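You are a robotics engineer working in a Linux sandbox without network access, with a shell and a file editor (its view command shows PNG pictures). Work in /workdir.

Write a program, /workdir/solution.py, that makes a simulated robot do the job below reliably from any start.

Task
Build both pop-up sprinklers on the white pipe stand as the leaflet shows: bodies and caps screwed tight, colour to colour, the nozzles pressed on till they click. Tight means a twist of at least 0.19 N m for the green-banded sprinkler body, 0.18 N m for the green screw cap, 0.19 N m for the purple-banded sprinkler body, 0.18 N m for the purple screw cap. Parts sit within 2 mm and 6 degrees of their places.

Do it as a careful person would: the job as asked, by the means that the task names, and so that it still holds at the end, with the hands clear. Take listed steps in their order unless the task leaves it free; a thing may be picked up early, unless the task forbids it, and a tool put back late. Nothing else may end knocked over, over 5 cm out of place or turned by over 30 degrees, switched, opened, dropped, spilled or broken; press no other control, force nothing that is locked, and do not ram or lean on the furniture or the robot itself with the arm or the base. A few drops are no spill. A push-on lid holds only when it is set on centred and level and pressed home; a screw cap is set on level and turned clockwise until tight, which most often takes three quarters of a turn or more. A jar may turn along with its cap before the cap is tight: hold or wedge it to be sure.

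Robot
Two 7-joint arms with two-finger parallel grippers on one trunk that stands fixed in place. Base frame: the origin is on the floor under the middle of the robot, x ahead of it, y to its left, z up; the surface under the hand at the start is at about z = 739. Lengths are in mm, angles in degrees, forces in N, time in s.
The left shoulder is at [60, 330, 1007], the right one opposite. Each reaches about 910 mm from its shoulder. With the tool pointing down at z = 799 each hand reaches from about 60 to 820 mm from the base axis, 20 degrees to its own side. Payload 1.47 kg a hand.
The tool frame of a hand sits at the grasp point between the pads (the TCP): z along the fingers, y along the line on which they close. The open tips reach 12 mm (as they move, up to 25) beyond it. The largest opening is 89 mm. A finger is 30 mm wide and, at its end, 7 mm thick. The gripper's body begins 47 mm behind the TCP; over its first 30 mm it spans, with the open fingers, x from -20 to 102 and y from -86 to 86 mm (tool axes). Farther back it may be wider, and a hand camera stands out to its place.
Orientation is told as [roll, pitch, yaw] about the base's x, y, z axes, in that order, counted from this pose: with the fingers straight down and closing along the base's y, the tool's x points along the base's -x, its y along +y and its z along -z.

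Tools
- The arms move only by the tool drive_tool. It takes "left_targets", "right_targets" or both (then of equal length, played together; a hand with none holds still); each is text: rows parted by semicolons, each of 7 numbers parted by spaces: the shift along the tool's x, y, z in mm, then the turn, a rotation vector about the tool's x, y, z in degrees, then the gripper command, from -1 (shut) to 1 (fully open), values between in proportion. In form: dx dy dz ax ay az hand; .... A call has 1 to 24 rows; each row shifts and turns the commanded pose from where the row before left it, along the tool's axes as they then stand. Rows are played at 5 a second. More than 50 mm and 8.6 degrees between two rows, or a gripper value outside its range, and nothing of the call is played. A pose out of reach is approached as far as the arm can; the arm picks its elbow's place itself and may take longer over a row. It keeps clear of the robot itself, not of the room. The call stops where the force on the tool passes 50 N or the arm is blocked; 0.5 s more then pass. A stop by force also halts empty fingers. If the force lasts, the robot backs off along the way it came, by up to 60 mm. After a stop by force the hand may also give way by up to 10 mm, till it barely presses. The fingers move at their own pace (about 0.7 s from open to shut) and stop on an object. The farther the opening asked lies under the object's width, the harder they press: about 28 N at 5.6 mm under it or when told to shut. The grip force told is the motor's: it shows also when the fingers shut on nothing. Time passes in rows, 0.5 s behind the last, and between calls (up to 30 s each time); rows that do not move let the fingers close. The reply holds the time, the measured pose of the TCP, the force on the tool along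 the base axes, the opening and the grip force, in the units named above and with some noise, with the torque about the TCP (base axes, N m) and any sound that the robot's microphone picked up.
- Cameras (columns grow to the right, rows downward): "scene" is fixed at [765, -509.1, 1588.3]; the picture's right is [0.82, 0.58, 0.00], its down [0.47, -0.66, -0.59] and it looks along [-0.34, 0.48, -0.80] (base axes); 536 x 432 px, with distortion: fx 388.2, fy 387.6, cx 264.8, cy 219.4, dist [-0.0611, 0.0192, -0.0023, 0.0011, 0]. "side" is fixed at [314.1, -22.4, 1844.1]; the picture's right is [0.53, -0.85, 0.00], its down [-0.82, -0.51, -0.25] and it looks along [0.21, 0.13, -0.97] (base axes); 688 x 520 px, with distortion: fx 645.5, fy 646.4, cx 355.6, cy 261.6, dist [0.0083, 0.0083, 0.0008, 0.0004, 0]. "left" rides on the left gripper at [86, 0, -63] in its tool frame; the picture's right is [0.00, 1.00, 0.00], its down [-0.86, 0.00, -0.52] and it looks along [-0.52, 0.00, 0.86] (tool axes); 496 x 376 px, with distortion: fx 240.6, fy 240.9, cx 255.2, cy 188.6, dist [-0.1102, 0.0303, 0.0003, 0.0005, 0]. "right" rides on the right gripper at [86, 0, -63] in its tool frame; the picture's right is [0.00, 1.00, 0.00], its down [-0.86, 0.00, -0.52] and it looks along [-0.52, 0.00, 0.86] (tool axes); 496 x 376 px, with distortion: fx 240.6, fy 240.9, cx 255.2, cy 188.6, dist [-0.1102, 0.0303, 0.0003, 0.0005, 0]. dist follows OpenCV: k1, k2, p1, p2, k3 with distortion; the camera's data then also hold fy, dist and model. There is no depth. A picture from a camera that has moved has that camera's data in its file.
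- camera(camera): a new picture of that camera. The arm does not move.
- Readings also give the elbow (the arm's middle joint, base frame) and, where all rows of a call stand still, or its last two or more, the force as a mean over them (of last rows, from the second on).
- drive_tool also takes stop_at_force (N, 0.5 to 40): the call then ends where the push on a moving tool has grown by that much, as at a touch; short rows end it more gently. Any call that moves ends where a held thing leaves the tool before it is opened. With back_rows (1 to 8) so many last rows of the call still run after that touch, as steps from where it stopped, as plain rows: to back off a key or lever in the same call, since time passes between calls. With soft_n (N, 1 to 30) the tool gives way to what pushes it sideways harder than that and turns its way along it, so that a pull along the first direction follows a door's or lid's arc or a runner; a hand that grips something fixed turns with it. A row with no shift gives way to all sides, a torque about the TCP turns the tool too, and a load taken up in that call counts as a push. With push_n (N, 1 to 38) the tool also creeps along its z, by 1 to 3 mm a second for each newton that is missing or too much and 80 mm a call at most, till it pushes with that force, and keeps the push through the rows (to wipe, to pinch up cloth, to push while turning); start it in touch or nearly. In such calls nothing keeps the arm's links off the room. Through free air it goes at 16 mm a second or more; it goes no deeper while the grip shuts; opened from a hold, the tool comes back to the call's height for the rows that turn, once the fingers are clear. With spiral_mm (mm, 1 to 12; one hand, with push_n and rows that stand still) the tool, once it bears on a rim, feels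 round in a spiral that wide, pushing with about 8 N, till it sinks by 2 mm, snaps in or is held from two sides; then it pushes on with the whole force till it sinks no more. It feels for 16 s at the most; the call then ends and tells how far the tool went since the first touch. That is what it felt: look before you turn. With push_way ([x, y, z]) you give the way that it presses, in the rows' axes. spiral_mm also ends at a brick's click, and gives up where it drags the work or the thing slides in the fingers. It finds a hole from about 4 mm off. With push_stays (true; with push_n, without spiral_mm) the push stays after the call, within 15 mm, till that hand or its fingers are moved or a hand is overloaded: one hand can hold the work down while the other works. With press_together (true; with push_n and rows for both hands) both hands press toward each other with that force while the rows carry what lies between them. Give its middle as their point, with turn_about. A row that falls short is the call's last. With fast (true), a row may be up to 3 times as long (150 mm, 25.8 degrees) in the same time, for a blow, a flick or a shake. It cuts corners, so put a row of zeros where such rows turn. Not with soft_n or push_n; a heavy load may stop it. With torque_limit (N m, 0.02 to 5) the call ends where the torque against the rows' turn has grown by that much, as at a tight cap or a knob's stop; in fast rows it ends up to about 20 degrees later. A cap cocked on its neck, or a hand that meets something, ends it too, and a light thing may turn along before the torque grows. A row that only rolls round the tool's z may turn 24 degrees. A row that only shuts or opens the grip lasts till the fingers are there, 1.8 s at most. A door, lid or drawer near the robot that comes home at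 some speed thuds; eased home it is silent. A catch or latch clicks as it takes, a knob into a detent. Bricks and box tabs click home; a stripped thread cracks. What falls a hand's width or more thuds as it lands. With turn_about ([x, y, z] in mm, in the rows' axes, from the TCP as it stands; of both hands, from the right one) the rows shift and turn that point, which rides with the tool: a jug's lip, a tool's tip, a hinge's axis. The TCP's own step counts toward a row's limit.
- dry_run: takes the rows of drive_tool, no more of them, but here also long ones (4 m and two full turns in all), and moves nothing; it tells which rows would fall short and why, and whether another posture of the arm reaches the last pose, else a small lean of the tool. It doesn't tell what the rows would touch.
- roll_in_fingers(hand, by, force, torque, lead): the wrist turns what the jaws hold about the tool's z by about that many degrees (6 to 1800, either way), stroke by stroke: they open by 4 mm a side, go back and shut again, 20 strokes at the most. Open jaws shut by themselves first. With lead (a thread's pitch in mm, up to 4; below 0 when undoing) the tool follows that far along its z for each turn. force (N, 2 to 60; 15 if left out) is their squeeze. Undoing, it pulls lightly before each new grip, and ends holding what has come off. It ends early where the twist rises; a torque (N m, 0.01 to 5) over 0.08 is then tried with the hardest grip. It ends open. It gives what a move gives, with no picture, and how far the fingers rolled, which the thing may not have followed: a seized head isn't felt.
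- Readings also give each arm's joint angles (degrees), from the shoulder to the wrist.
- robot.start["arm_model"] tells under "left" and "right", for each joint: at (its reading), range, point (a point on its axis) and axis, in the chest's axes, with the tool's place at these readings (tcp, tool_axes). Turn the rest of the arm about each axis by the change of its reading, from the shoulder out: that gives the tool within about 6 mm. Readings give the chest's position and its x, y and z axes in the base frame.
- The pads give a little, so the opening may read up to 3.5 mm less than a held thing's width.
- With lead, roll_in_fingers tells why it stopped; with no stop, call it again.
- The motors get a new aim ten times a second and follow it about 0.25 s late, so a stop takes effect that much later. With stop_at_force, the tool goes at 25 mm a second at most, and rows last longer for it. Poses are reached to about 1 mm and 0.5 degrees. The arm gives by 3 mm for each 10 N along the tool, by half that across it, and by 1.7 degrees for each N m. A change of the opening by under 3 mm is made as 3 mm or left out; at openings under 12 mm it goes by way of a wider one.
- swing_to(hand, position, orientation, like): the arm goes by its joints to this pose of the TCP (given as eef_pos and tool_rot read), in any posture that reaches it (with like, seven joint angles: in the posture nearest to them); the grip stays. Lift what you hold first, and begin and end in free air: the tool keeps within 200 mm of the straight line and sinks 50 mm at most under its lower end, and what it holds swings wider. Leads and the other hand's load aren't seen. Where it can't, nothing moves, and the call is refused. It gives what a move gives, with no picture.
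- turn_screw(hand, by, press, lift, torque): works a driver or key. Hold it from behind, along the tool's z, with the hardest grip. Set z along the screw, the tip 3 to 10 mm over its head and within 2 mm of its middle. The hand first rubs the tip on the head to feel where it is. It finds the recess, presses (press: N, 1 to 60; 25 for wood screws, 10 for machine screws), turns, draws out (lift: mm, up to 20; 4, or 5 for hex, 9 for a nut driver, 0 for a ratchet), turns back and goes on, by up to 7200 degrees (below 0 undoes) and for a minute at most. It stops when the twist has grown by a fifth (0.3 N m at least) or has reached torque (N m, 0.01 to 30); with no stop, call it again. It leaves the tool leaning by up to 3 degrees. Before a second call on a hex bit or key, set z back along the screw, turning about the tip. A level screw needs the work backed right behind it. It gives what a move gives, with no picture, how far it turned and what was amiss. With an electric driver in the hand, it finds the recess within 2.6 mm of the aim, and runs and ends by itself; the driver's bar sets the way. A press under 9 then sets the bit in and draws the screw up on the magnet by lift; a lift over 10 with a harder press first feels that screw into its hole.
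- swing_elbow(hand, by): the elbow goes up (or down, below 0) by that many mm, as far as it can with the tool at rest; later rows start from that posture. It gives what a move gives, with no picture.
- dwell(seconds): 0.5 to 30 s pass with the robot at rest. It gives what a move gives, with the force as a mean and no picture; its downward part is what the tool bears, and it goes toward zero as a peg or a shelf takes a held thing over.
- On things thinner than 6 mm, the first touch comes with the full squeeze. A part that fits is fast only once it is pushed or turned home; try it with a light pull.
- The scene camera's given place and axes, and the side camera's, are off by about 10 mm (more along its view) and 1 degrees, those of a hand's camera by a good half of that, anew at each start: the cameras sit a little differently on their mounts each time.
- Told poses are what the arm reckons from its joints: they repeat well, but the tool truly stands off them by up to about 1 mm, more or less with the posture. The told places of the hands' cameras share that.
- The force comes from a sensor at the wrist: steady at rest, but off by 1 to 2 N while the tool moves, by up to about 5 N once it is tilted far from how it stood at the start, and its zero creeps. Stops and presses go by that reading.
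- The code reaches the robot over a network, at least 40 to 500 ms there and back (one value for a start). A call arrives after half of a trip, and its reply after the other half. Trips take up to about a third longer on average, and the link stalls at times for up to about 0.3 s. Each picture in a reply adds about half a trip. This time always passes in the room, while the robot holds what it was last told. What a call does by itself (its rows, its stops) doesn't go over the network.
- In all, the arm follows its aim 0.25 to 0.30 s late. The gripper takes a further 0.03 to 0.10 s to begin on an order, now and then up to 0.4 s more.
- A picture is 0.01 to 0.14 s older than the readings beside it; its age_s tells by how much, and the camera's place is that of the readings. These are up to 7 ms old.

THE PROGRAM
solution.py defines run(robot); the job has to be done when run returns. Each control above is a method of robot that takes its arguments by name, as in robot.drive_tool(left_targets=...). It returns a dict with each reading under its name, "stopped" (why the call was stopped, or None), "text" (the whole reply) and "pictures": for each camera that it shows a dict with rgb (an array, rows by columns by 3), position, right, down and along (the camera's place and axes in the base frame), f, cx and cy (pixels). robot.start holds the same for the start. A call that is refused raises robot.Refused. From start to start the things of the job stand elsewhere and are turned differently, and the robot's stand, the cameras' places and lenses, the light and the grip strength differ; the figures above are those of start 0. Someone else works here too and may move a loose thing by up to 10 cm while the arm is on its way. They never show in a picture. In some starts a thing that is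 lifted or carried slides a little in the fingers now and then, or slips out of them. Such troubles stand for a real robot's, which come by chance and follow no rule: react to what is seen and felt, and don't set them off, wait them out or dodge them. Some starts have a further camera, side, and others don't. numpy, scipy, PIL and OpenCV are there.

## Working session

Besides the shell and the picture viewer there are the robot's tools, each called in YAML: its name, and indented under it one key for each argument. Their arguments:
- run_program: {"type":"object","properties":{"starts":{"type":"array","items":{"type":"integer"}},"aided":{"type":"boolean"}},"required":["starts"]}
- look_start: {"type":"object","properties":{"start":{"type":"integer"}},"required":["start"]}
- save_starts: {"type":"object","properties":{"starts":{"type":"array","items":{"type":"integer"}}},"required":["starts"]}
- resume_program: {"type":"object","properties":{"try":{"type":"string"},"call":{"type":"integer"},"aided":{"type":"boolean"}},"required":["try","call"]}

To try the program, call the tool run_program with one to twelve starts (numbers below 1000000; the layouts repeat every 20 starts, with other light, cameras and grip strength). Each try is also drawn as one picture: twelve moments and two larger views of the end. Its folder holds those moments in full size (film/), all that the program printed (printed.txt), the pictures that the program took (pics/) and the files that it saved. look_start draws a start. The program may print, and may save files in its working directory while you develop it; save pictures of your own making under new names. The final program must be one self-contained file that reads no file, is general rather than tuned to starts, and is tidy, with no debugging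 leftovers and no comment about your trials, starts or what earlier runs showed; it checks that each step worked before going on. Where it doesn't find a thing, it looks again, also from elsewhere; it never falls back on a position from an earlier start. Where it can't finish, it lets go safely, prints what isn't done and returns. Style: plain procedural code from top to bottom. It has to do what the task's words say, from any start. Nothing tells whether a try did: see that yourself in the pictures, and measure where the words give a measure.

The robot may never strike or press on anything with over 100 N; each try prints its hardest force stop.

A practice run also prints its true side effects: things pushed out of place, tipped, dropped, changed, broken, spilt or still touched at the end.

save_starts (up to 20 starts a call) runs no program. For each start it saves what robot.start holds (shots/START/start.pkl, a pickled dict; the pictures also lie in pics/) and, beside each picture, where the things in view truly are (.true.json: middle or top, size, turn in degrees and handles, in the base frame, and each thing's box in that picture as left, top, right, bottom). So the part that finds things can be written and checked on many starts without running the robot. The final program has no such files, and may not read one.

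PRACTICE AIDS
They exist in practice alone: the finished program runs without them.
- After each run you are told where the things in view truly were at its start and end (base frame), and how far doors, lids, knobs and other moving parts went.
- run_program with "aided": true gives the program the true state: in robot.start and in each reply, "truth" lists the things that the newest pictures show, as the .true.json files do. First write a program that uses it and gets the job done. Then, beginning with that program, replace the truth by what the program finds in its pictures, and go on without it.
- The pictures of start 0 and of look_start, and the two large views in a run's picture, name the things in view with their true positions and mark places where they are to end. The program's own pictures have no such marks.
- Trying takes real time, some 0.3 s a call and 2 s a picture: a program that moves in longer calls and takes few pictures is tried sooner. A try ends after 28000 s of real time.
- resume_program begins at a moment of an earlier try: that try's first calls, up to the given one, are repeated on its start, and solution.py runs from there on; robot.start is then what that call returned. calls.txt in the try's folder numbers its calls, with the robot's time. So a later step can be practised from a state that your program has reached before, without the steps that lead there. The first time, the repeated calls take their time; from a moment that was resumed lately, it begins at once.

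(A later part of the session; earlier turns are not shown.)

```bash
cd /workdir && wc -l src/*.py && cat src/a_head.py src/b_model.py src/c_motion.py
```

```text
   31 src/a_head.py
  146 src/b_model.py
  285 src/c_motion.py
  193 src/d_vision.py
  156 src/e_search.py
  204 src/f_survey.py
  142 src/g_plan.py
  343 src/h_work.py
   38 src/z_dev.py
 1538 total
"""Builds the two pop-up sprinklers on the pipe stand.

Lengths are in mm, angles in degrees, forces in N and torques in N m.  A hand's pose is the
vector [x, y, z, yaw, lean, tilt]: yaw is where its camera side points, tilt lifts that side,
and lean tips the line on which the fingers close.  A part's pose is its foot and its axis.
"""
from contextlib import suppress
from functools import cache, partial
from itertools import product
from types import SimpleNamespace

import cv2
import numpy as np
from numpy.linalg import norm
from scipy import ndimage
from scipy.spatial import KDTree
from scipy.spatial.transform import Rotation

HANDS = ('left', 'right')
SIDE = {'left': 1, 'right': -1}
SHOULDER = {hand: np.array([60., 330. * SIDE[hand], 1007.]) for hand in HANDS}
PARKED = {hand: np.array([380., 560 * SIDE[hand], 1080, 35 * SIDE[hand], 0, 0]) for hand in HANDS}
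WRIST = np.array([-76, 0, 246.8])
WIDE_OPEN = 88.7
UP = np.array([0., 0., 1.])

world = SimpleNamespace()


class Retry(Exception):
    """Things are not as expected, so the step has to begin again."""


# ---------------------------------------------------------------- the kit

# The parts of a sprinkler in the leaflet's order, and how high over the table their feet come to sit.
SEATS = {'post': 0, 'body': 42, 'stem': 58, 'spring': 61.5, 'seal': 121, 'cap': 118, 'filter': 136.5, 'nozzle': 150.4}
STEPS = list(SEATS)[1:]
TALLER = {'green': 0, 'purple': 35}


# Every part is a stack of tubes: (outer radius, bore radius, from, to, colour).
def body_tubes(length, colour):
    return [(18.2, 10.4, 0, 20, 'dark'), (18.2, 0, 20, 44, colour), (18.2, 0, 44, length - 10, 'dark'),
            (17.85, 16.25, length - 10, length, 'dark')]


def stem_tubes(length):
    return [(15, 0, 1, 3, 'grey'), (8.3, 0, 3, length - 7, 'grey'), (7, 4.8, length - 7, length, 'grey')]


def spring_tubes(length):
    return [(11.2, 9.4, 0, 1, 'wire'), (11.2, 0, 1, length - 1, 'wire'), (11.2, 9.4, length - 1, length, 'wire')]


def cap_tubes(colour):
    return [(22.75, 19, 0.5, 15.8, colour), (21.06, 12.53, 17.9, 18, colour)]


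def nozzle_tubes(colour):
    return [(10.45, 7.3, 0, 15.6, colour), (9.5, 2.25, 16.9, 17, colour)]


SEAL_TUBES = [(15.5, 8.9, 0, 6, 'light'), (18, 0, 6, 8, 'light'), (12, 8.9, 8, 14, 'light')]
FILTER_TUBES = [(4.3, 0, 2, 20.5, 'wire'), (6.7, 3.15, 20.5, 22, 'white')]

# The stand as rods (foot, axis, tubes) about the middle between its posts.
POSTS = {'green': -60., 'purple': 60.}
CROSS_PIPE = [(16, 0, -82, -58, 'dark'), (13.4, 0, -58, -26, 'light'), (16.3, 0, -26, 26, 'light'),
              (13.4, 0, 26, 58, 'light'), (16, 0, 58, 82, 'dark')]
MAIN_PIPE = [(16.3, 0, -86, -36, 'light'), (13.4, 0, -36, 36, 'light'), (16.3, 0, 36, 86, 'light')]
PIPES = [((0, 0, 16.4), (1, 0, 0), MAIN_PIPE), ((-115, 0, 16.4), (0, 1, 0), CROSS_PIPE),
         ((115, 0, 16.4), (0, 1, 0), CROSS_PIPE + [(7.5, 0, 82, 112, 'yellow')])]
HOLDER_RODS = [((-30, 0, 12), UP, [(8, 0, 0, 26, 'wood')]), ((30, 0, 12), UP, [(9, 5, 0, 12, 'grey')]),
               *[((0, y, 12), (1, 0, 0), [(0, 0, -60, 0, 'wood'), (0, 0, 0, 60, 'wood')]) for y in (-25, 25)],
               *[((x, 0, 12), (0, 1, 0), [(0, 0, -25, 25, 'wood')]) for x in (-60, 60)]]


def post_tubes(colour):
    return [(17, 0, 34, 42, colour), (9.86, 0, 42, 50.8, 'grey'), (8, 6.08, 52.9, 53, 'grey')]


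# Edges of a finger that its camera sees, from the pad's face and the tip: start, end, sample count.
FINGER_EDGES = [((13, 2.5, 1), (13, 6, 1), 5), ((16.24, 6.8, -4), (16.24, 6.8, -14), 8),
                ((9, 0, -1.43), (-9, 0, -1.43), 10), ((-14.08, 0, -7), (-14.08, 0, -28), 14),
                ((7, 8.8, -10.38), (7, 11.5, -10.38), 3), ((8.06, 13.85, -18), (8.06, 13.85, -33), 10)]
# A camera's mount, found from these sharp edges, is corrected by this for the rounding of the real ones.
ROUNDED_EDGES = (0, 0.63, -0.25, 0.35, 0, 0)


def rod_patches(rods):
    """Points just under the outer skin of the tubes, with their colour."""
    patches = []
    for foot, axis, tubes in rods:
        for radius, _, low, high, colour in tubes:
            ring = spin('z', np.arange(0, 360, 30))[:, :, 0] * (radius - 1.5)
            rings = [ring + height * UP for height in np.arange(high, low, -6)
                     if not any(other[0] > radius and other[2] < height < other[3] for other in tubes)]
            if radius and colour and rings:
                patches.append((np.vstack(rings) @ frame_along(axis).T + foot, colour))
    return patches


def sheet(width, front, back):
    """Points of a rectangle whose front and back edges are given as (y, z)."""
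    across, along = grid(0.5, 1 / int(6 + width / 20), 2).T
    return np.c_[across * width, np.outer(0.5 - along, front) + np.outer(0.5 + along, back)]


def border(width, front, back):
    """Points along the sides and the front of a level rectangle."""
    corners = [(-width / 2, back, 0), (-width / 2, front, 0), (width / 2, front, 0), (width / 2, back, 0)]
    return np.vstack([np.linspace(start, end, 100) for start, end in zip(corners, corners[1:])])


def make_kind(name, rods=(), sheets=(), **more):
    patches = rod_patches(rods) + list(sheets)
    return SimpleNamespace(**{'name': name, 'role': name.split()[-1], 'rods': rods, 'patches': patches,
                              'bulk': np.vstack([points for points, _ in patches]), 'rests': [(0, 0)],
                              'yaws': range(0, 360, 4), 'around': None, 'unlike': 'any', **more})


def part_kind(name, tubes, hold):
    """A part that is gripped at the height hold.

    Its rests, as height of the foot and pitch of the axis, are upright, lying, and on a holder or upside down.
    """
    profile = np.array([(radius, height) for radius, _, low, high, _ in tubes for height in (low, high)])
    radius, length = profile.max(0)
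    pitches = np.radians(np.arange(90, 100))
    feet = (profile @ [np.sin(pitches), -np.cos(pitches)]).max(0)
    lying = np.argmin(feet + length / 2 * np.cos(pitches))
    rests = [(0, 0), (feet[lying], 90 + lying), (12, 0) if 'spring' in name else (length, 180)]
    return make_kind(name, [((0, 0, 0), UP, tubes)], tubes=tubes, radius=radius, length=length, hold=hold, rests=rests)


def make_kit():
    """For each colour, the kinds of its parts by their role."""
    shared, kit = [part_kind('seal', SEAL_TUBES, 14.3), part_kind('filter', FILTER_TUBES, 20)], {}
    for colour, size, tip in (('green', 'short', 'yellow'), ('purple', 'tall', 'red')):
        extra = TALLER[colour]
        kinds = [part_kind('post', post_tubes(colour), 0),
                 part_kind(f'{colour} body', body_tubes(85 + extra, colour), 65.5 + extra),
                 part_kind(f'{size} stem', stem_tubes(99 + extra), 85.5 + extra),
                 part_kind(f'{size} spring', spring_tubes(59.5 + extra), 55 + extra),
                 part_kind(f'{colour} cap', cap_tubes(colour), 8.5),
                 part_kind(f'{tip} nozzle', nozzle_tubes(tip), 9.5)]
        kit[colour] = {kind.role: kind for kind in kinds + shared}
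    return kit


def make_props():
    on_top, off_top = (np.vstack([border(1400 - 2 * way * gap, way * gap, 750) for gap in (4, 15, 40)]) for way in (1, -1))
    return SimpleNamespace(
        table=make_kind('table', sheets=[(on_top, 'bare')], around=off_top, unlike='bare', yaws=np.arange(-115, -65, 0.5)),
        leaflet=make_kind('leaflet', sheets=[(sheet(410, (5, 6), (40, 55)), 'light')],
                          bulk=sheet(430, (-2, 0), (193, 270)), around=border(440, -7, 0), yaws=range(-140, -40)),
        holder=make_kind('holder', HOLDER_RODS, [(sheet(110, (-20, 12), (20, 12)), 'wood')],
                         around=np.r_[border(140, -35, 35), border(140, 35, -35)], unlike='wood'))


def seat(colour, role):
    return SEATS[role] + TALLER[colour] * (SEATS[role] > 100)


def stack(colour, shown=SEATS):
    """The tubes of a post and of the parts on it; those not shown have no colour and only hide the others."""
    return [(outer, inner, low + seat(colour, role), high + seat(colour, role), role in shown and tint)
            for role in world.fitted[colour] for outer, inner, low, high, tint in world.kit[colour][role].tubes]


def stack_height(colour):
    return max(tube[3] for tube in stack(colour))


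def stand_kind():
    return make_kind('stand', PIPES + [((x, 0, 0), UP, stack(colour)) for colour, x in POSTS.items()])

# ---------------------------------------------------------------- reach and clearance

def wrap(angle):
    return (angle + 180) % 360 - 180


def heading(vector):
    return np.degrees(np.arctan2(vector[1], vector[0]))


def spin(axis, angle):
    """Rotation matrices about the x, y or z axis."""
    return Rotation.from_rotvec(np.multiply.outer(np.radians(angle), np.eye(3)['xyz'.index(axis)])).as_matrix()


def axes(pose):
    return Rotation.from_euler('ZXY', [pose[3], pose[4], -pose[5]], degrees=True).as_matrix() * [1, -1, -1]


def shifted(pose, shift):
    return pose + np.r_[shift, 0, 0, 0]


def reading(hand, name):
    return np.array(world.readings[f'{hand}_{name}'], float)


def hand_pose(hand):
    told = Rotation.from_euler('xyz', reading(hand, 'tool_rot'), degrees=True).as_matrix()
    angles = Rotation.from_matrix(told * [-1, -1, 1]).as_euler('ZXY', degrees=True)
    return np.r_[reading(hand, 'eef_pos'), angles * [1, 1, -1]]


def opening_of(hand):
    return float(reading(hand, 'gripper_width'))


def load_of(hand):
    return world.load if world.load and world.load.hand == hand else None


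def to_polar(hand, pose):
    """A pose as the shoulder sees it: distance, bearing, height, yaw from that bearing, lean, tilt."""
    away = pose[:2] - SHOULDER[hand][:2]
    return np.r_[norm(away), heading(away), pose[2], wrap(pose[3] - heading(away)), pose[4:]]


def from_polar(hand, polar):
    place = SHOULDER[hand] + polar[0] * spin('z', polar[1])[:, 0]
    return np.r_[place[:2], polar[2], polar[1] + polar[3], polar[4:]]


def posture(hand, pose):
    """Joint angles with the elbow up and no joint near its limit, or None if there are none."""
    roll = to_polar(hand, pose)[3]
    q7 = np.tile(np.arange(-72, 73, 3.) - roll, 2)
    branch = np.repeat([1, -1], len(q7) // 2)
    wrist = (axes(pose) * [-1, -1, 1]) @ spin('z', -q7)
    span = pose[:3] - wrist @ WRIST - SHOULDER[hand]
    bend = ((span ** 2).sum(1) - 297.67 ** 2 - 351.16 ** 2) / (2 * 297.67 * 351.16)
    q4 = 22.91 + np.degrees(np.arccos(np.clip(bend, -1, 1)))
    in_forearm = spin('y', -q4) @ [52.5, 0, 293] + [-77.5, 0, 342.5]
    in_wrist = np.einsum('nij,ni->nj', wrist, span)
    flex = in_forearm[:, 2] / np.hypot(in_wrist[:, 0], in_wrist[:, 2])
    q6 = wrap(heading([in_wrist[:, 2], -in_wrist[:, 0]]) + branch * np.degrees(np.arccos(np.clip(flex, -1, 1))))
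    forearm = wrist @ spin('y', -q6)
    q5 = wrap(180 * (in_forearm[:, 0] < 0) - heading(np.einsum('nij,ni->jn', forearm, span)))
    upper = forearm @ spin('z', -q5) @ spin('y', -q4)
    sign = np.where(upper[:, 2, 0] <= 0, 1, -1)
    q2 = sign * np.degrees(np.arccos(np.clip(upper[:, 2, 2], -1, 1)))
    joints = np.c_[heading(sign * upper[:, :2, 2].T), q2, heading(sign * upper[:, 2, :2].T * [[-1], [1]]), q4, q5, q6, q7]
    elbow_drop = abs(upper[:, 2, 1])
    fine = ((abs(flex) < 1) & (elbow_drop < 0.5) & (q4 > 36) & (q4 < 166)
            & (abs(q5) < 110) & (q6 > -60) & (q6 < 165) & (abs(q7) < 163))
    if abs(roll) > 166 or not fine.any():
        return None
    best = joints[fine][np.argmin((elbow_drop + abs(q5) / 300)[fine])]
    best[::2] *= -SIDE[hand]
    return best


def tip_length(opening):
    """How far the finger tips reach beyond the TCP."""
    return np.sqrt(55 ** 2 - (opening / 2 - 8.9) ** 2) - 30.04


def hand_boxes(opening):
    """Low and high corners of boxes around one half of the hand, in its own axes, finger first."""
    pad, tip = opening / 2, tip_length(opening)
    return np.array([[[-15, pad, tip - 12], [16.5, pad + 7.5, tip + 1]],
                     [[-15, pad, tip - 58], [16.5, pad + 15, tip - 10]],
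                     [[-20, 0, -80], [20, pad + 42, tip - 57]],
                     [[-40, 0, -175], [40, 66, -74]],
                     [[20, 0, -110], [103, 22, -47]],
                     [[-55, 0, -300], [55, 55, -175]]])


def ground_gaps(pose, opening):
    """Height of each of the hand's boxes over the table."""
    rise = axes(pose)[2]
    rise[1] = -abs(rise[1])
    return pose[2] + (hand_boxes(opening) * rise).min(1).sum(1) - world.table


def clearance(pose, opening, obstacles, load=None):
    """Least distance from the hand, and from the part that it carries, to the obstacle points."""
    local = (obstacles - pose[:3]) @ axes(pose)
    local = local[(abs(local - [0, 0, -90]) < [170, 140, 260]).all(1)]
    boxes = hand_boxes(opening)
    folded = np.c_[local[:, 0], abs(local[:, 1]), local[:, 2]][:, None]
    beyond = np.maximum(boxes[:, 0] - folded, folded - boxes[:, 1])
    gap = (norm(np.maximum(beyond, 0), axis=2) + np.minimum(beyond.max(2), 0)).min(initial=40)
    if load is not None:
        along = (local - load.foot) @ load.turn[:, 2]
        aside = norm(np.cross(local - load.foot, load.turn[:, 2]), axis=1) - load.kind.radius
        past = np.maximum(-along, along - load.kind.length)
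        gap = np.hypot(np.maximum(aside, 0), np.maximum(past, 0)).min(initial=gap)
    return min(gap, ground_gaps(pose, opening)[2:].min())


def room(hand, pose, opening, obstacles, load=None):
    """The clearance of the hand and the wrist; far below zero where the arm cannot or must not go."""
    joints = posture(hand, pose)
    if joints is None or SIDE[hand] * pose[1] < -280:
        return -99
    wrist = pose[:3] - (axes(pose) * [-1, -1, 1]) @ spin('z', SIDE[hand] * joints[6]) @ WRIST
    around = min(norm(obstacles - wrist, axis=1).min(initial=200), wrist[2] - world.table) - 60
    return min(clearance(pose, opening, obstacles, load), around)


def sweep(hand, start, end):
    """Poses, a row apart, that lead round the shoulder from one polar pose to another."""
    change = abs(end - start)
    way = norm([change[0], np.radians(change[1]) * max(start[0], end[0]), change[2]])
    turn = abs((end - start)[[1, 3]].sum()) + change[4:].sum()
    return [from_polar(hand, polar) for polar in np.linspace(start, end, int(max(way / 35, turn / 8.3)) + 2)]


def raised(hand, polar, height, level):
    """That polar pose lifted to a height, pointing down if asked, and drawn in as far as the reach needs."""
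    polar = np.r_[polar[:2], max(polar[2], height), polar[3], polar[4:] * (not level)]
    for distance in np.linspace(polar[0], 470, 16):
        polar[0] = distance
        if posture(hand, from_polar(hand, polar)) is not None:
            break
    return polar


def hover(load):
    """The gap to keep under a load, which may slide in the fingers."""
    return 12 + 0.15 * load.kind.length


def safe_height(load):
    """How high the TCP goes for the fingers and their load to pass over all parts, wherever these stand."""
    tallest = max(135, *map(stack_height, POSTS))
    return world.table + tallest + max(45, norm(load.foot) + hover(load) + 5 if load else 0)


def access(hand, pose, opening, obstacles, load=None):
    """The least room at a pose and on the way down to it."""
    least, end = room(hand, pose, opening, obstacles, load), to_polar(hand, pose)
    if least < 0:
        return least
    way = sweep(hand, raised(hand, end, safe_height(load), False), end)[:-1]
    return min(least, *(room(hand, step, opening, obstacles, load) for step in way))


def route(hand, goal):
    """The ends of the legs of the lowest way up, across and down that keeps clear of everything known."""
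    obstacles, options = obstacle_points(), []
    start, end = to_polar(hand, hand_pose(hand)), to_polar(hand, goal)
    for height in safe_height(load_of(hand)) + np.arange(0, 200, 30):
        corners = [raised(hand, start, height, False), raised(hand, start, height, True),
                   raised(hand, end, height, True), raised(hand, end, height, False), end]
        spare = min(clearance(pose, opening_of(hand), obstacles, load_of(hand)) - 18
                    for pair in zip(corners, corners[1:4]) for pose in sweep(hand, *pair))
        options.append((spare, corners))
        if spare >= 0:
            break
    return max(options, key=lambda option: option[0])[1]


# ---------------------------------------------------------------- moving

def drive(hand, poses, **options):
    """Plays one row for each step from pose to pose, beginning where the hand stands; tells if they were cut short."""
    command = np.clip(2 * world.opening[hand] / WIDE_OPEN - 1, -1, 1)
    rows = []
    for before, after in zip(poses, poses[1:]):
        turn = Rotation.from_matrix(axes(before).T @ axes(after)).as_rotvec(degrees=True)
        row = np.r_[(after - before)[:3] @ axes(before), turn, command]
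        rows.append(' '.join(f'{value:.3f}' for value in row))
    for first in range(0, len(rows), 24):
        reply = world.robot.drive_tool(**{f'{hand}_targets': ';'.join(rows[first:first + 24])}, **options)
        world.readings.update(reply)
        world.clicked |= 'snap' in reply['text'] or 'click' in reply['text']
        dev_drive(hand, reply, options)  #DEV
        check_hold()
        if reply['stopped']:
            return True
    return False


def check_hold():
    if world.load and opening_of(world.load.hand) < world.load.width - 5:
        name, world.load, world.doubt = world.load.kind.name, None, True
        raise Retry(f'the {name} has left the fingers')


def move(hand, goal, step=30, **options):
    """Goes to a near pose in a straight line."""
    start = hand_pose(hand)
    change = np.r_[goal[:3] - start[:3], wrap(goal[3:] - start[3:])]
    count = int(max(norm(change[:3]) / step, abs(change[3:]).sum() / 8)) + 1
    return drive(hand, np.linspace(start, start + change, count + 1), **options)


def nudge(hand, shift, step=30):
    move(hand, shifted(hand_pose(hand), shift), step)


def tare(hand):
    world.tare = [reading(hand, 'ft_force'), reading(hand, 'ft_torque')] @ axes(hand_pose(hand))


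def felt(hand):
    """The force and the torque on the tool since it was tared."""
    return [reading(hand, 'ft_force'), reading(hand, 'ft_torque')] - world.tare @ axes(hand_pose(hand)).T


def settle(hand, goal, tolerance):
    """Takes out what the finger tips, or the foot of their load, miss a pose by, unless they touch something."""
    point = world.load.foot if world.load else 20 * UP
    for _ in range(8):
        here = hand_pose(hand)
        miss = (goal - here)[:3] + (axes(goal) - axes(here)) @ point
        if norm(miss * [1, 1, 0.6]) < tolerance or norm(felt(hand)[0]) > 3:
            break
        nudge(hand, 0.6 * miss)


def grip(hand, opening):
    world.opening[hand] = min(opening, WIDE_OPEN)
    drive(hand, [hand_pose(hand)] * 2)
    return opening_of(hand)


def swing(hand, goal):
    """Goes to a pose in free air by the joints, which also brings the arm into its usual posture."""
    angles = Rotation.from_matrix(axes(goal) * [-1, 1, -1]).as_euler('xyz', degrees=True)
    joints = posture(hand, goal)
    if joints is not None:
        with suppress(world.robot.Refused):
            world.readings.update(world.robot.swing_to(hand=hand, position=goal[:3].tolist(),
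                                                       orientation=angles.tolist(), like=joints.tolist()))
    check_hold()
    return arrived(hand, goal)


def arrived(hand, goal):
    miss = hand_pose(hand) - goal
    return norm(miss[:3]) < 6 and norm(wrap(miss[3:])) < 3


def follow_route(hand, goal):
    for corner in route(hand, goal):
        pose = from_polar(hand, corner)
        if not arrived(hand, pose):
            drive(hand, sweep(hand, to_polar(hand, hand_pose(hand)), corner))
        if not arrived(hand, pose): log('FELL SHORT', hand, pose.round(), hand_pose(hand).round(), reading(hand, 'joint angles'), world.readings['stopped'])  #DEV
        if not arrived(hand, pose) and not swing(hand, pose):
            raise Retry(f'the {hand} arm did not get there')


def park(hand):
    if not arrived(hand, PARKED[hand]):
        follow_route(hand, PARKED[hand])


def travel(hand, goal):
    """Takes the hand to any pose, after the other one has gone aside."""
    park(HANDS[hand == 'left'])
    follow_route(hand, goal)
```

```bash
cd /workdir && cat src/g_plan.py src/z_dev.py build.sh
```

```text
# ---------------------------------------------------------------- choosing grips

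SLACK = 14
TILTS = (0, 8, -8, 16, -16, 28, -28, 35, -35, 45, -45, 55, 62)


def upright(thing):
    return thing.turn[2, 2] > 0.5


def lying(thing):
    return abs(thing.turn[2, 2]) < 0.5


def in_hand(thing, pose):
    """A part in the axes of a hand whose pads have centred it."""
    axis = thing.turn[:, 2] @ axes(pose)
    return changed(thing, foot=(thing.foot - pose[:3]) @ axes(pose) * [1, 0, 1], turn=spin('y', heading(axis[[2, 0]])))


def carried():
    """The part in the hand, in the base frame."""
    pose = hand_pose(world.load.hand)
    return changed(world.load, foot=pose[:3] + axes(pose) @ world.load.foot, turn=axes(pose) @ world.load.turn)


def slant(load):
    """The tilt at which the hand holds its load upright."""
    return heading(load.turn[[2, 0], 2] * [-1, 1])


def can_stand(load):
    return abs(slant(load)) < 70


def holding(load, foot, yaw):
    """The pose that stands the load on that foot; a load that the hand cannot stand up is laid on its side."""
    pose = np.array([0, 0, 0, yaw, 0, slant(load) - (0 if can_stand(load) else np.copysign(90, slant(load)))])
    return shifted(pose, foot - axes(pose) @ load.foot)


def off_table(pose, opening):
    return shifted(pose, max(0, 0.5 - ground_gaps(pose, opening)[0]) * UP)


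def grasp(thing, tilt, yaw):
    """The pose that grips a part, with the low corner of the pads where it lies low, and the load that this gives."""
    kind = thing.kind
    if lying(thing):
        yaw += wrap(2 * (heading(thing.turn[:, 2]) - yaw)) / 2
    by_foot = not (upright(thing) or lying(thing)) or (kind.role == 'seal' and tilt != 0)
    hold = 8 if by_foot else kind.hold
    width = 2 * max(radius for radius, _, low, high, _ in kind.tubes if low - 5.5 < hold < high + 5.5)
    point, pose = placed(thing, hold * UP), np.array([0., 0, 0, yaw, 0, tilt])
    for aside in -np.sign(tilt) * np.arange(11):
        pose[:3] = point - axes(pose) @ [aside, 0, tip_length(width) - 5.5]
        if ground_gaps(pose, width)[0] > 1.5:
            break
    pose = off_table(pose, width)
    return pose, changed(in_hand(thing, pose), width=width)


def work_yaws(hand, load, colour):
    """The longest clockwise run of yaws at which the hand can bring its load onto a post."""
    foot, obstacles = post(colour).foot, obstacle_points()
    obstacles = obstacles[norm((obstacles - foot)[:, :2], axis=1) > 25]
    runs = [[]]
    for yaw in heading(foot - SHOULDER[hand]) + np.arange(147, -148, -21):
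        high = holding(load, foot + (stack_height(colour) + 15) * UP, yaw)
        low = holding(load, foot + seat(colour, load.kind.role) * UP, yaw)
        if room(hand, low, load.width + SLACK, obstacles) > 5 and access(hand, high, load.width + SLACK, obstacles, load) > 5:
            runs[-1].append(yaw)
        else:
            runs.append([])
    return max(runs, key=len)


def can_fit(hand, load, colour):
    return can_stand(load) and len(work_yaws(hand, load, colour)) > 3 * (load.kind.role in ('body', 'cap'))


def staging(hand, load, colour, origin):
    """A free spot where the hand can set its load down for the hand that works best at the post, and a yaw for it."""
    foot, obstacles = post(colour).foot, obstacle_points()
    fitter = min(HANDS, key=lambda other: abs(norm((foot - SHOULDER[other])[:2]) - 470))
    free = ndimage.distance_transform_edt(vacant_cells([world.stand, *world.loose]), CELL)[::9, ::9]
    spots = np.argwhere(free > 45) * 9 * CELL + CORNER
    costs = norm(spots - origin[:2], axis=1) + norm(spots - foot[:2], axis=1) - 10 * np.minimum(free[free > 45], 90)
    spots = [spot for spot in spots[np.argsort(costs)] if 340 < norm(spot - SHOULDER[fitter][:2]) < 620
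             and norm(spot - SHOULDER[hand][:2]) < 720 and SIDE[fitter] * spot[1] > -230]
    best, height = (6, None), world.table + (0 if can_stand(load) else load.kind.rests[1][0])
    for spot, turn in product(spots[:80], (0, 35, -35, 70, -70, 110, -110, 145, -145)):
        spot, yaw = np.r_[spot, height], heading(spot - SHOULDER[hand][:2]) + turn
        pose = off_table(holding(load, spot, yaw), load.width)
        if can_stand(load) or abs(wrap(heading(axes(pose) @ load.turn[:, 2]) - heading(SHOULDER[fitter] - spot))) < 50:
            best = max(best, (access(hand, pose, load.width + SLACK, obstacles, load), (spot, yaw)), key=lambda option: option[0])
        if best[0] > 20:
            break
    return best[1]


def plan(thing, colour):
    """The hand, tilt and yaw to pick a part with, and whether it then goes straight to its post."""
    options, detours, best = [], {}, (np.inf, None)
    obstacles = obstacle_points(thing)
    for hand, tilt, turn in product(HANDS, TILTS, range(0, 360, 180 if lying(thing) else 15)):
        pose, load = grasp(thing, tilt, heading(thing.turn[:, 2]) + turn)
        if abs(slant(load)) < 156:
            distance, _, _, roll, _, _ = to_polar(hand, pose)
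            awkward = 15 * (tilt != 0) + (tilt ** 2 + holding(load, thing.foot, 0)[5] ** 2) / 45
            options.append((awkward + abs(roll) / 20 + abs(distance - 480) / 20, hand, pose, load))
    for cost, hand, pose, load in sorted(options, key=lambda option: option[0]):
        key = hand, round(slant(load))
        if cost + detours.get(key, 0) >= best[0]:
            continue
        gap = access(hand, pose, load.width + SLACK, obstacles)
        if gap < 2:
            continue
        if key not in detours:
            detours[key] = detour(hand, thing, load, colour)
        total = cost + detours[key] + max(14 - gap, 0) ** 2
        if total < best[0]:
            best = total, (hand, pose[5], pose[3], detours[key] == 0)
    if best[1] is None:
        raise RuntimeError(f'no hand can get at the {thing.kind.name}')
    log('PLAN', thing.kind.name, thing.foot.round(), round(best[0]), best[1])  #DEV
    return best[1]


def detour(hand, thing, load, colour):
    """What the way to the post adds to a grip's cost.  Parts that are pressed or screwed go on at a slant only if they must."""
    if can_fit(hand, load, colour):
        if abs(slant(load)) < 1 or load.kind.role in ('stem', 'spring', 'filter'):
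            return 0
        straight = grasp(changed(thing, turn=np.eye(3)), 0, 0)[1]
        if upright(thing) and not any(can_fit(other, straight, colour) for other in HANDS):
            return 0
    if not staging(hand, load, colour, thing.foot):
        return np.inf
    return 100 if can_stand(load) else 350


import pickle, time
np.set_printoptions(suppress=True, linewidth=200, legacy='1.25')
dev = SimpleNamespace(truth={}, n=0, aim=np.zeros(3), t0=time.time())
def log(*a): print(f"[{world.readings['time_s']:.0f} p{dev.n}]", *a, file=open('log.txt', 'a'))
def dev_note(T):
    for t in T or []:
        old = dev.truth.setdefault(t['name'], [])
        two = t['name'] in ('wiper seal', 'nozzle filter', 'wooden parts holder')
        near = [o for o in old if norm(np.subtract(o['centre'], t['centre'])) < 3 and abs(o['tilt'] - t['tilt']) < 3] if 'tilt' in t else []
        if world.load and all(x in t['name'] for x in world.load.kind.name.split()):
            c = carried(); d = t['centre'] - placed(c, c.kind.length / 2 * UP)
            if norm(d) < 40:
                tilt = np.degrees(np.arccos(c.turn[2, 2]))
                if norm(d) > 2.2 or abs(tilt - t['tilt']) > 1.6: log('  TRUTH load off', (d @ axes(hand_pose(c.hand))).round(1), 'tilt', t['tilt'], round(tilt, 1))
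                continue
        if not near:
            if len(old) > two: log('  TRUTH', t['name'], t['centre'], t.get('yaw'), t.get('tilt'), t.get('foot_top_z'))
            old.append(t)
def dev_start(): dev_note(world.robot.start.get('truth'))
def dev_view(hand, reply):
    dev.n += 1; dev_note(reply.get('truth'))
    d = lambda t: t and dict(name=t.kind.name, **{k: v for k, v in vars(t).items() if k != 'kind'})
    pic = dict(reply['pictures'][hand]); pic['rgb'] = cv2.imencode('.png', pic['rgb'])[1]
    pickle.dump(dict(hand=hand, pic=pic, truth=reply.get('truth'), last={k: v for k, v in world.readings.items() if k not in ('pictures', 'truth')},
                     mount=world.mount, table=world.table, tone=world.tone, fitted=world.fitted, load=d(world.load), stand=d(world.stand), leaflet=d(world.leaflet),
                     loose=[d(t) for t in world.loose], rim=getattr(world, 'rim', None), clutter=np.packbits(world.clutter), top=np.packbits(getattr(world, 'top', world.clutter))), open(f'v{dev.n:03d}.pkl', 'wb'))
def dev_drive(hand, reply, options):
    more = [l for l in reply['text'].split('\n') if not l.startswith(('left', 'right', 'chest', 'time_s', 'stopped', 'truth'))]
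    if more or reply['stopped']: log('  >>', (reply['stopped'] or '')[:200], str(more)[:200], options, opening_of(hand))
def dev_found(tag, thing):
    c = placed(thing, getattr(thing.kind, 'length', 0) / 2 * UP)
    e = min([norm((c - t['centre'])[:2]) for n, T in dev.truth.items() if all(x in n for x in thing.kind.name.split()) for t in T], default=-1)
    log('  ', tag, thing.kind.name, c.round(), thing.rest[1], 'score', round(float(thing.score), 2), round(thing.support, 2), round(thing.merit, 2), 'err', round(e, 1), 'BAD' if e > 4 else '')
def dev_step(hand, aim):
    if aim is not None: dev.aim = aim
    print(f"[{world.readings['time_s']:.0f}]", world.load.kind.name, (carried().foot - [*dev.aim[:2], world.table]).round(1), hand_pose(hand)[3:].round(1), felt(hand)[0].round(1), felt(hand)[1].round(2), opening_of(hand), file=open('steps.txt', 'a'))
#!/bin/bash
cd /workdir
if [ "$1" = final ]; then cat src/[a-y]_*.py | grep -v '#DEV' > solution.py; else cat src/[a-z]_*.py $1 > solution.py; fi
python3 -c "import solution" && wc -l solution.py
```

```bash
cd /workdir && cat src/h_work.py
```

```text
# ---------------------------------------------------------------- picking up and setting down

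def pick(thing, hand, tilt, yaw, ready):
    """Looks at a part again from near, grips it and lifts it."""
    views = inspect(hand, placed(thing, thing.kind.length / 2 * UP), yaw)
    world.loose = [other for other in world.loose if other is not thing]
    plain = [table_only(view) for view in views]
    near = ndimage.maximum_filter(footprint(skin(thing)), 15)
    seen = max(sum(matches(thing.kind.role, plain, layers(plain), near), [rated(thing, plain)]), key=lambda match: match.merit)
    dev_found('close', seen)  #DEV
    if seen.merit < 0.8:
        world.doubt = True
        raise Retry(f'that is no {thing.kind.name}')
    if seen.kind is not thing.kind:
        world.loose = [changed(other, kind=thing.kind) if other.kind is seen.kind else other for other in world.loose]
    if seen.kind is not thing.kind or norm(seen.foot - thing.foot) > 15 or seen.turn[:, 2] @ thing.turn[:, 2] < 0.9:
        world.loose.append(seen)
        raise Retry(f'the {thing.kind.name} lies otherwise than it seemed')
    world.loose.append(seen)
    pose, load = grasp(seen, tilt, yaw)
    rise = (skin(seen)[:, 2].max() - world.table + 14 - ground_gaps(pose, load.width)[0]) * UP
    grip(hand, load.width + SLACK)
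    travel(hand, shifted(pose, rise))
    views.append(look(hand))
    thing = refined(seen, views, (3, 3, 1, 0.01, 0.01, 3))
    log('  low', (thing.foot - seen.foot).round(2), 'z', round(thing.foot[2] - resting_height(thing), 2), round(thing.support, 2), round(refined(thing, views[-1:], [0.01] * 6, [1.5]).support, 2), round(float(presence(thing, views[-1:])), 2))  #DEV
    if presence(thing, views[-1:]) < 0.3:
        raise Retry(f'the {thing.kind.name} is not under the hand')
    thing.foot[2] = resting_height(thing)
    pose, load = grasp(thing, tilt, yaw)
    tare(hand)
    settle(hand, shifted(pose, rise), 1.5)
    move(hand, shifted(pose, 1.5 * UP), 5, stop_at_force=5)
    if not arrived(hand, pose):
        move(hand, shifted(pose, rise))
        raise Retry(f'the fingers met something over the {thing.kind.name}')
    settle(hand, pose, 0.5)
    grip(hand, load.width + 4)
    before = hand_pose(hand)
    width = grip(hand, 0)
    log('  gripped', width, load.width, (before - pose).round(2), (hand_pose(hand) - before).round(2), felt(hand)[0].round(1))  #DEV
    if not -4 < width - load.width < 2:
        grip(hand, load.width + SLACK)
        move(hand, shifted(pose, rise))
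        raise Retry(f'the fingers did not get the {thing.kind.name}')
    world.loose.pop()
    world.load = changed(in_hand(thing, before), hand=hand, width=load.width, ready=ready)
    world.load.bias = slippage(cover_fingers(take_view(hand)))[0]
    nudge(hand, 35 * UP, 7)


def slid(load, values):
    """The load after it has shifted along the pads' x and z and turned about their y and x."""
    turn, pivot = spin('y', values[2]) @ spin('x', values[3]), placed(load, load.kind.hold * UP)
    return changed(load, foot=pivot + turn @ (load.foot - pivot) + [values[0], 0, values[1]], turn=turn @ load.turn)


def slippage(view):
    """How far the load seems to have slid along its axis, and to have tipped to one side between the pads."""
    def place(values):
        load = slid(world.load, values)
        return axes(view.pose) @ load.turn, view.pose[:3] + axes(view.pose) @ load.foot, None

    shape, pads = partial(outline, world.load.kind.rods), axes(view.pose).T[::2]
    turn, foot, _ = place(np.zeros(4))
    points, tangents = shape((eye(view) - foot) @ turn) @ turn.T
    shifts = grid(round(world.load.kind.length ** 0.5 * 2), 1, 2)
    likely = shifts[np.argsort(-edge_votes(view, points + foot, tangents, shifts @ pads))[:6]]
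    fits = [fit([(view, shape, place)], [*shift, 0, 0], (1, 1, 0.5, 5), (4, 3, 2, 1.5, 1.5)) for shift in [(0, 0), *likely]]
    values, support = max(fits, key=lambda result: np.nan_to_num(result[1][0]) - min(norm(result[0][:2]) / 60, 0.1))
    ray = pads @ (points.mean(0) + foot - eye(view))
    axis = pads @ turn[:, 2]
    surest = axis - 0.95 * ray * (ray @ axis) / (ray @ ray)
    log('  load', values.round(1), support.round(2), fits[0][1].round(2), round(surest @ values[:2] / (surest @ axis), 1), opening_of(view.hand))  #DEV
    return surest @ values[:2] / (surest @ axis), values[3]


def follow_load(view):
    """Notes it if the view shows that the load has moved in the fingers since it was gripped."""
    along, aside = slippage(view)
    along -= world.load.bias
    if abs(along) > 1.5:
        log('  SLID', round(along, 1))  #DEV
        world.load = slid(world.load, [*along * world.load.turn[::2, 2], 0, 0])
    if abs(aside) > 2.5 and world.load.kind.role == 'filter':
        world.load = slid(world.load, [0, 0, 0, aside])


def let_go(hand, height):
    """Opens the fingers and lifts them over that height."""
    opening, world.load = opening_of(hand) + SLACK, None
    grip(hand, opening)
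    nudge(hand, max(height + 12 - world.table - ground_gaps(hand_pose(hand), opening)[0], 5) * UP, 12)


def set_down(colour):
    """Stands the load on a free spot of the table, from where it can be picked up well."""
    hand = world.load.hand
    place = staging(hand, world.load, colour, carried().foot)
    if place is None:
        raise RuntimeError(f'there is no room for the {world.load.kind.name}')
    spot, yaw = place
    inspect(hand, spot, yaw)
    travel(hand, holding(world.load, spot + hover(world.load) * UP, yaw))
    look(hand)
    pose = off_table(holding(world.load, spot, yaw), world.load.width)
    tare(hand)
    if not move(hand, shifted(pose, 3 * UP), 3, stop_at_force=4):
        sink(hand, spot, spot[2] - 25, 2)
    rest = world.load.kind.rests[not can_stand(world.load)]
    thing = carried()
    log('  set down', (thing.foot - spot).round(1), felt(hand)[0].round(1))  #DEV
    thing = changed(thing, rest=rest, turn=spin('z', heading(thing.turn[:, 2])) @ spin('y', rest[1]))
    world.loose.append(thing)
    let_go(hand, skin(thing)[:, 2].max())


# ---------------------------------------------------------------- fitting

def sink(hand, aim, floor, force, step=1.5):
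    """Lowers the load in small steps over the aim till it is at the floor, pushes with that force or clicks.

    It gives way to side forces, and tells whether it reached the floor.
    """
    for _ in range(100):
        foot, push = carried().foot, felt(hand)[0]
        dev_step(hand, aim)  #DEV
        if foot[2] <= floor or push[2] >= force or world.clicked:
            break
        aside = 0.5 * (aim - foot)[:2] if norm(push[:2]) < 1.5 else 0.15 * push[:2]
        nudge(hand, np.r_[np.clip(aside, -1.5, 1.5), -min(step, max(foot[2] - floor, 1))])
    return foot[2] <= floor


def comply(hand, push, turn=0, **options):
    """One small move that gives way to side forces, brings the push nearer to that asked and turns the load."""
    here, foot = hand_pose(hand), carried().foot
    shift = np.clip((felt(hand)[0] - push * UP) * [0.15, 0.15, 0.4], -2, 2)
    poses = [np.r_[foot + spin('z', turn * share) @ (here[:3] - foot) + shift * share, here[3] + turn * share, here[4:]]
             for share in np.linspace(0, 1, int(abs(turn) / 8.3) + 2)]
    stopped = drive(hand, poses, **options)
    dev_step(hand, None)  #DEV
    return stopped


def bear(hand, push):
    for _ in range(12):
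        if norm(felt(hand)[0] - push * UP) < 1.5:
            break
        comply(hand, push)


def thread(hand, aim, floor, force=3, step=1.5):
    """Sinks the load to the floor; where it catches on a rim, it tries again a little to the side."""
    for radius, angle in [(0, 0), *product((0.8, 1.6, 2.4), (0, 180, 60, 240, 120, 300))]:
        if radius: log('  PECK', radius, angle)  #DEV
        if sink(hand, aim + radius * spin('z', angle + 37 * radius)[:, 0], floor, force, step):
            return
        bear(hand, 0)
        nudge(hand, 4 * UP)
        if felt(hand)[0][2] < -2:
            log('  HELD', felt(hand)[0])  #DEV
            return
    world.load.ready = False
    raise Retry(f'the {world.load.kind.name} does not go in')


def twist(hand):
    """The torque against a clockwise turn of the load about its axis."""
    force, torque = felt(hand)
    return (torque + np.cross(hand_pose(hand)[:3] - carried().foot, force) / 1000)[2]


def regrip(hand, yaw):
    """Opens the fingers, turns back round the part to that yaw and grips it again."""
    bear(hand, 0)
    load, part, start = world.load, carried(), hand_pose(hand)
    back = (yaw - start[3]) % 360
    world.load = None
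    grip(hand, load.width + SLACK)
    drive(hand, [holding(load, part.foot, start[3] + turn) for turn in np.linspace(0, back, int(back / 8.3) + 2)])
    move(hand, holding(load, part.foot, yaw))
    settle(hand, holding(load, part.foot, yaw), 0.6)
    load = in_hand(part, hand_pose(hand))
    grip(hand, 0)
    world.load = load
    check_hold()


def screw(hand, yaws):
    """Turns the load clockwise, stroke by stroke, till it stops, and then tightens it; tells the twist reached."""
    for _ in range(50):
        left = (hand_pose(hand)[3] - yaws[-1] + 30) % 360 - 30
        if left < 10:
            regrip(hand, yaws[0])
            bear(hand, 5)
        elif comply(hand, 5, -min(left, 41), torque_limit=0.12) or twist(hand) > 0.12:
            bear(hand, 10)
            for _ in range(15):
                if twist(hand) < 0.3:
                    comply(hand, 10, -1.5)
            log('  tight', round(twist(hand), 2))  #DEV
            if twist(hand) > 0.15:
                break
    return twist(hand)


def tamp(hand, top, yaw, least):
    """Presses with the shut finger tips on a part till it clicks or is home; tells by how much it then is too high."""
    pose = np.r_[top + (tip_length(0) + 22) * UP, yaw, 0, 0]
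    move(hand, pose)
    grip(hand, 0)
    tare(hand)
    settle(hand, pose, 0.7)
    move(hand, shifted(pose, -24 * UP), 3, stop_at_force=4)
    for _ in range(30):
        force, excess = felt(hand)[0], hand_pose(hand)[2] - tip_length(0) - top[2]
        if world.clicked or excess < -3 or force[2] > (least if excess < 1 else 42):
            break
        nudge(hand, np.r_[0.15 * force[:2], -1.5])
    log('  tamp', force.round(1), round(excess, 1), world.clicked)  #DEV
    nudge(hand, 45 * UP, 8)
    return excess


def take_aim(hand, colour, yaw):
    """Brings the load over a post; tells where the post's axis is, and where the stem on it stands."""
    mouth = stack_height(colour) * UP
    above = mouth + hover(world.load) * UP
    views = inspect(hand, post(colour).foot + mouth, yaw)
    before = world.stand.foot  #DEV
    world.stand = rated(world.stand, views)
    log('  stand', (world.stand.foot - before).round(1), round(world.stand.merit, 2))  #DEV
    travel(hand, holding(world.load, post(colour).foot + above - 25 * spin('z', yaw)[:, 0], yaw))
    views.append(look(hand))
    axis = top = refined(post(colour, ('post', 'body', 'cap')), views, (3, 3, 0.02, 0.01, 0.01, 0.01))
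    if 'stem' in world.fitted[colour]:
        top = refined(changed(post(colour, ['stem', 'filter']), foot=axis.foot), views, (3, 3, 0.02, 0.01, 0.01, 0.01))
    log('  aim', (axis.foot - post(colour).foot).round(2), round(axis.support, 2), (top.foot - axis.foot).round(2), round(top.support, 2))  #DEV
    move(hand, holding(world.load, top.foot + above, yaw))
    tare(hand)
    move(hand, holding(world.load, top.foot + mouth + 6 * UP, yaw), 3, stop_at_force=4)
    return axis.foot, top.foot


def within_reach(hand, floor, rim):
    """That floor, or how low the load's foot gets before the finger tips meet the rim."""
    return max(floor, carried().foot[2] - ground_gaps(hand_pose(hand), opening_of(hand))[0] + rim + 2 - world.table)


def deliver(colour):
    """Takes the load to its post and fits it."""
    hand, kind, yaws = world.load.hand, world.load.kind, work_yaws(world.load.hand, world.load, colour)
    if not can_fit(hand, world.load, colour):
        world.load.ready = False
        raise Retry(f'the {kind.name} has to be gripped anew')
    yaw = yaws[0 if kind.role in ('body', 'cap') else len(yaws) // 2]
    axis, top = take_aim(hand, colour, yaw)
    mouth, floor = world.table + stack_height(colour), world.table + seat(colour, kind.role)
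    rim = world.table + seat(colour, 'body') + world.kit[colour]['body'].length
    if kind.role == 'body':
        thread(hand, axis, mouth - 3.5)
        sink(hand, carried().foot, floor, 4)
        screw(hand, yaws)
    elif kind.role == 'stem':
        thread(hand, axis, mouth - 4)
        thread(hand, axis, within_reach(hand, floor + 6, rim), step=3)
        sink(hand, axis, within_reach(hand, floor - 3, rim), 2)
    elif kind.role == 'spring':
        thread(hand, top, mouth - 10)
        thread(hand, top, within_reach(hand, floor, rim + 3), step=3)
    elif kind.role == 'seal':
        thread(hand, top, mouth - 3.5)
        sink(hand, axis, rim + 3, 36, 2)
        thread(hand, axis, floor + 3, min(felt(hand)[0][2] + 10, 42))
        sink(hand, axis, floor - 3, min(felt(hand)[0][2] + 8, 42))
    elif kind.role == 'cap':
        thread(hand, axis, rim + 8, step=3)
        thread(hand, axis, rim + 1)
        sink(hand, carried().foot, floor, 4)
        screw(hand, yaws)
    elif kind.role == 'filter':
        thread(hand, top, mouth - 3.5)
        sink(hand, carried().foot, within_reach(hand, floor, mouth), 10)
    else:
        sink(hand, top, floor - 3, 23)
    log('  FITTED', kind.name, (carried().foot - [*axis[:2], floor]).round(1), felt(hand)[0].round(1), world.clicked)  #DEV
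    bear(hand, 0)
    foot = carried().foot
    world.fitted[colour].append(kind.role)
    world.stand.kind = stand_kind()
    let_go(hand, max(world.table + stack_height(colour), foot[2] + kind.length))
    if kind.role in ('filter', 'nozzle') and not world.clicked:
        tamp(hand, np.r_[top[:2], floor + kind.length], yaw, 8 if kind.role == 'filter' else 42)
    world.clicked = False
    views = inspect(hand, axis + stack_height(colour) * UP, hand_pose(hand)[3])
    if kind.role != 'spring':
        part = refined(changed(post(colour, [kind.role]), foot=np.r_[foot[:2], world.table]), views, (3, 3, 3, 0.01, 0.01, 0.01))
        log('  CHECK', (part.foot - [*foot[:2], world.table]).round(2), round(part.support, 2), round(float(presence(part, views)), 2))  #DEV


def fit_part(colour, role):
    """Fetches a part and fits it, by way of a free spot on the table where it first needs another grip."""
    for _ in range(20):
        try:
            if world.doubt:
                survey()
            if role in world.fitted[colour]:
                return
            if not world.load:
                thing = find(world.kit[colour][role], colour)
                pick(thing, *plan(thing, colour))
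            if world.load.ready:
                deliver(colour)
            else:
                set_down(colour)
        except Retry as reason:
            print(f'Trying again: {reason}.')
            log('RETRY', reason)  #DEV
    raise RuntimeError(f'the {colour} {role} could not be fitted')


def run(robot):
    vars(world).update(robot=robot, readings=dict(robot.start), kit=make_kit(), props=make_props(), table=740., tone={},
                       opening=dict.fromkeys(HANDS, WIDE_OPEN), mount=dict.fromkeys(HANDS, np.zeros(6)), finger_views={},
                       fitted={colour: ['post'] for colour in POSTS}, stand=None, leaflet=None, loose=[],
                       clutter=np.zeros(CELLS, bool), load=None, clicked=False, doubt=True, surveys=0)
    dev_start()  #DEV
    try:
        for hand in HANDS:
            swing(hand, PARKED[hand])
        for hand in HANDS:
            calibrate(hand)
        for role, colour in product(STEPS, POSTS):
            fit_part(colour, role)
        print('Both sprinklers are built.')
    except RuntimeError as reason:
        print(f'Stopped: {reason}.')
        log('STOPPED', reason)  #DEV
    for hand in HANDS:
        park(hand)
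```

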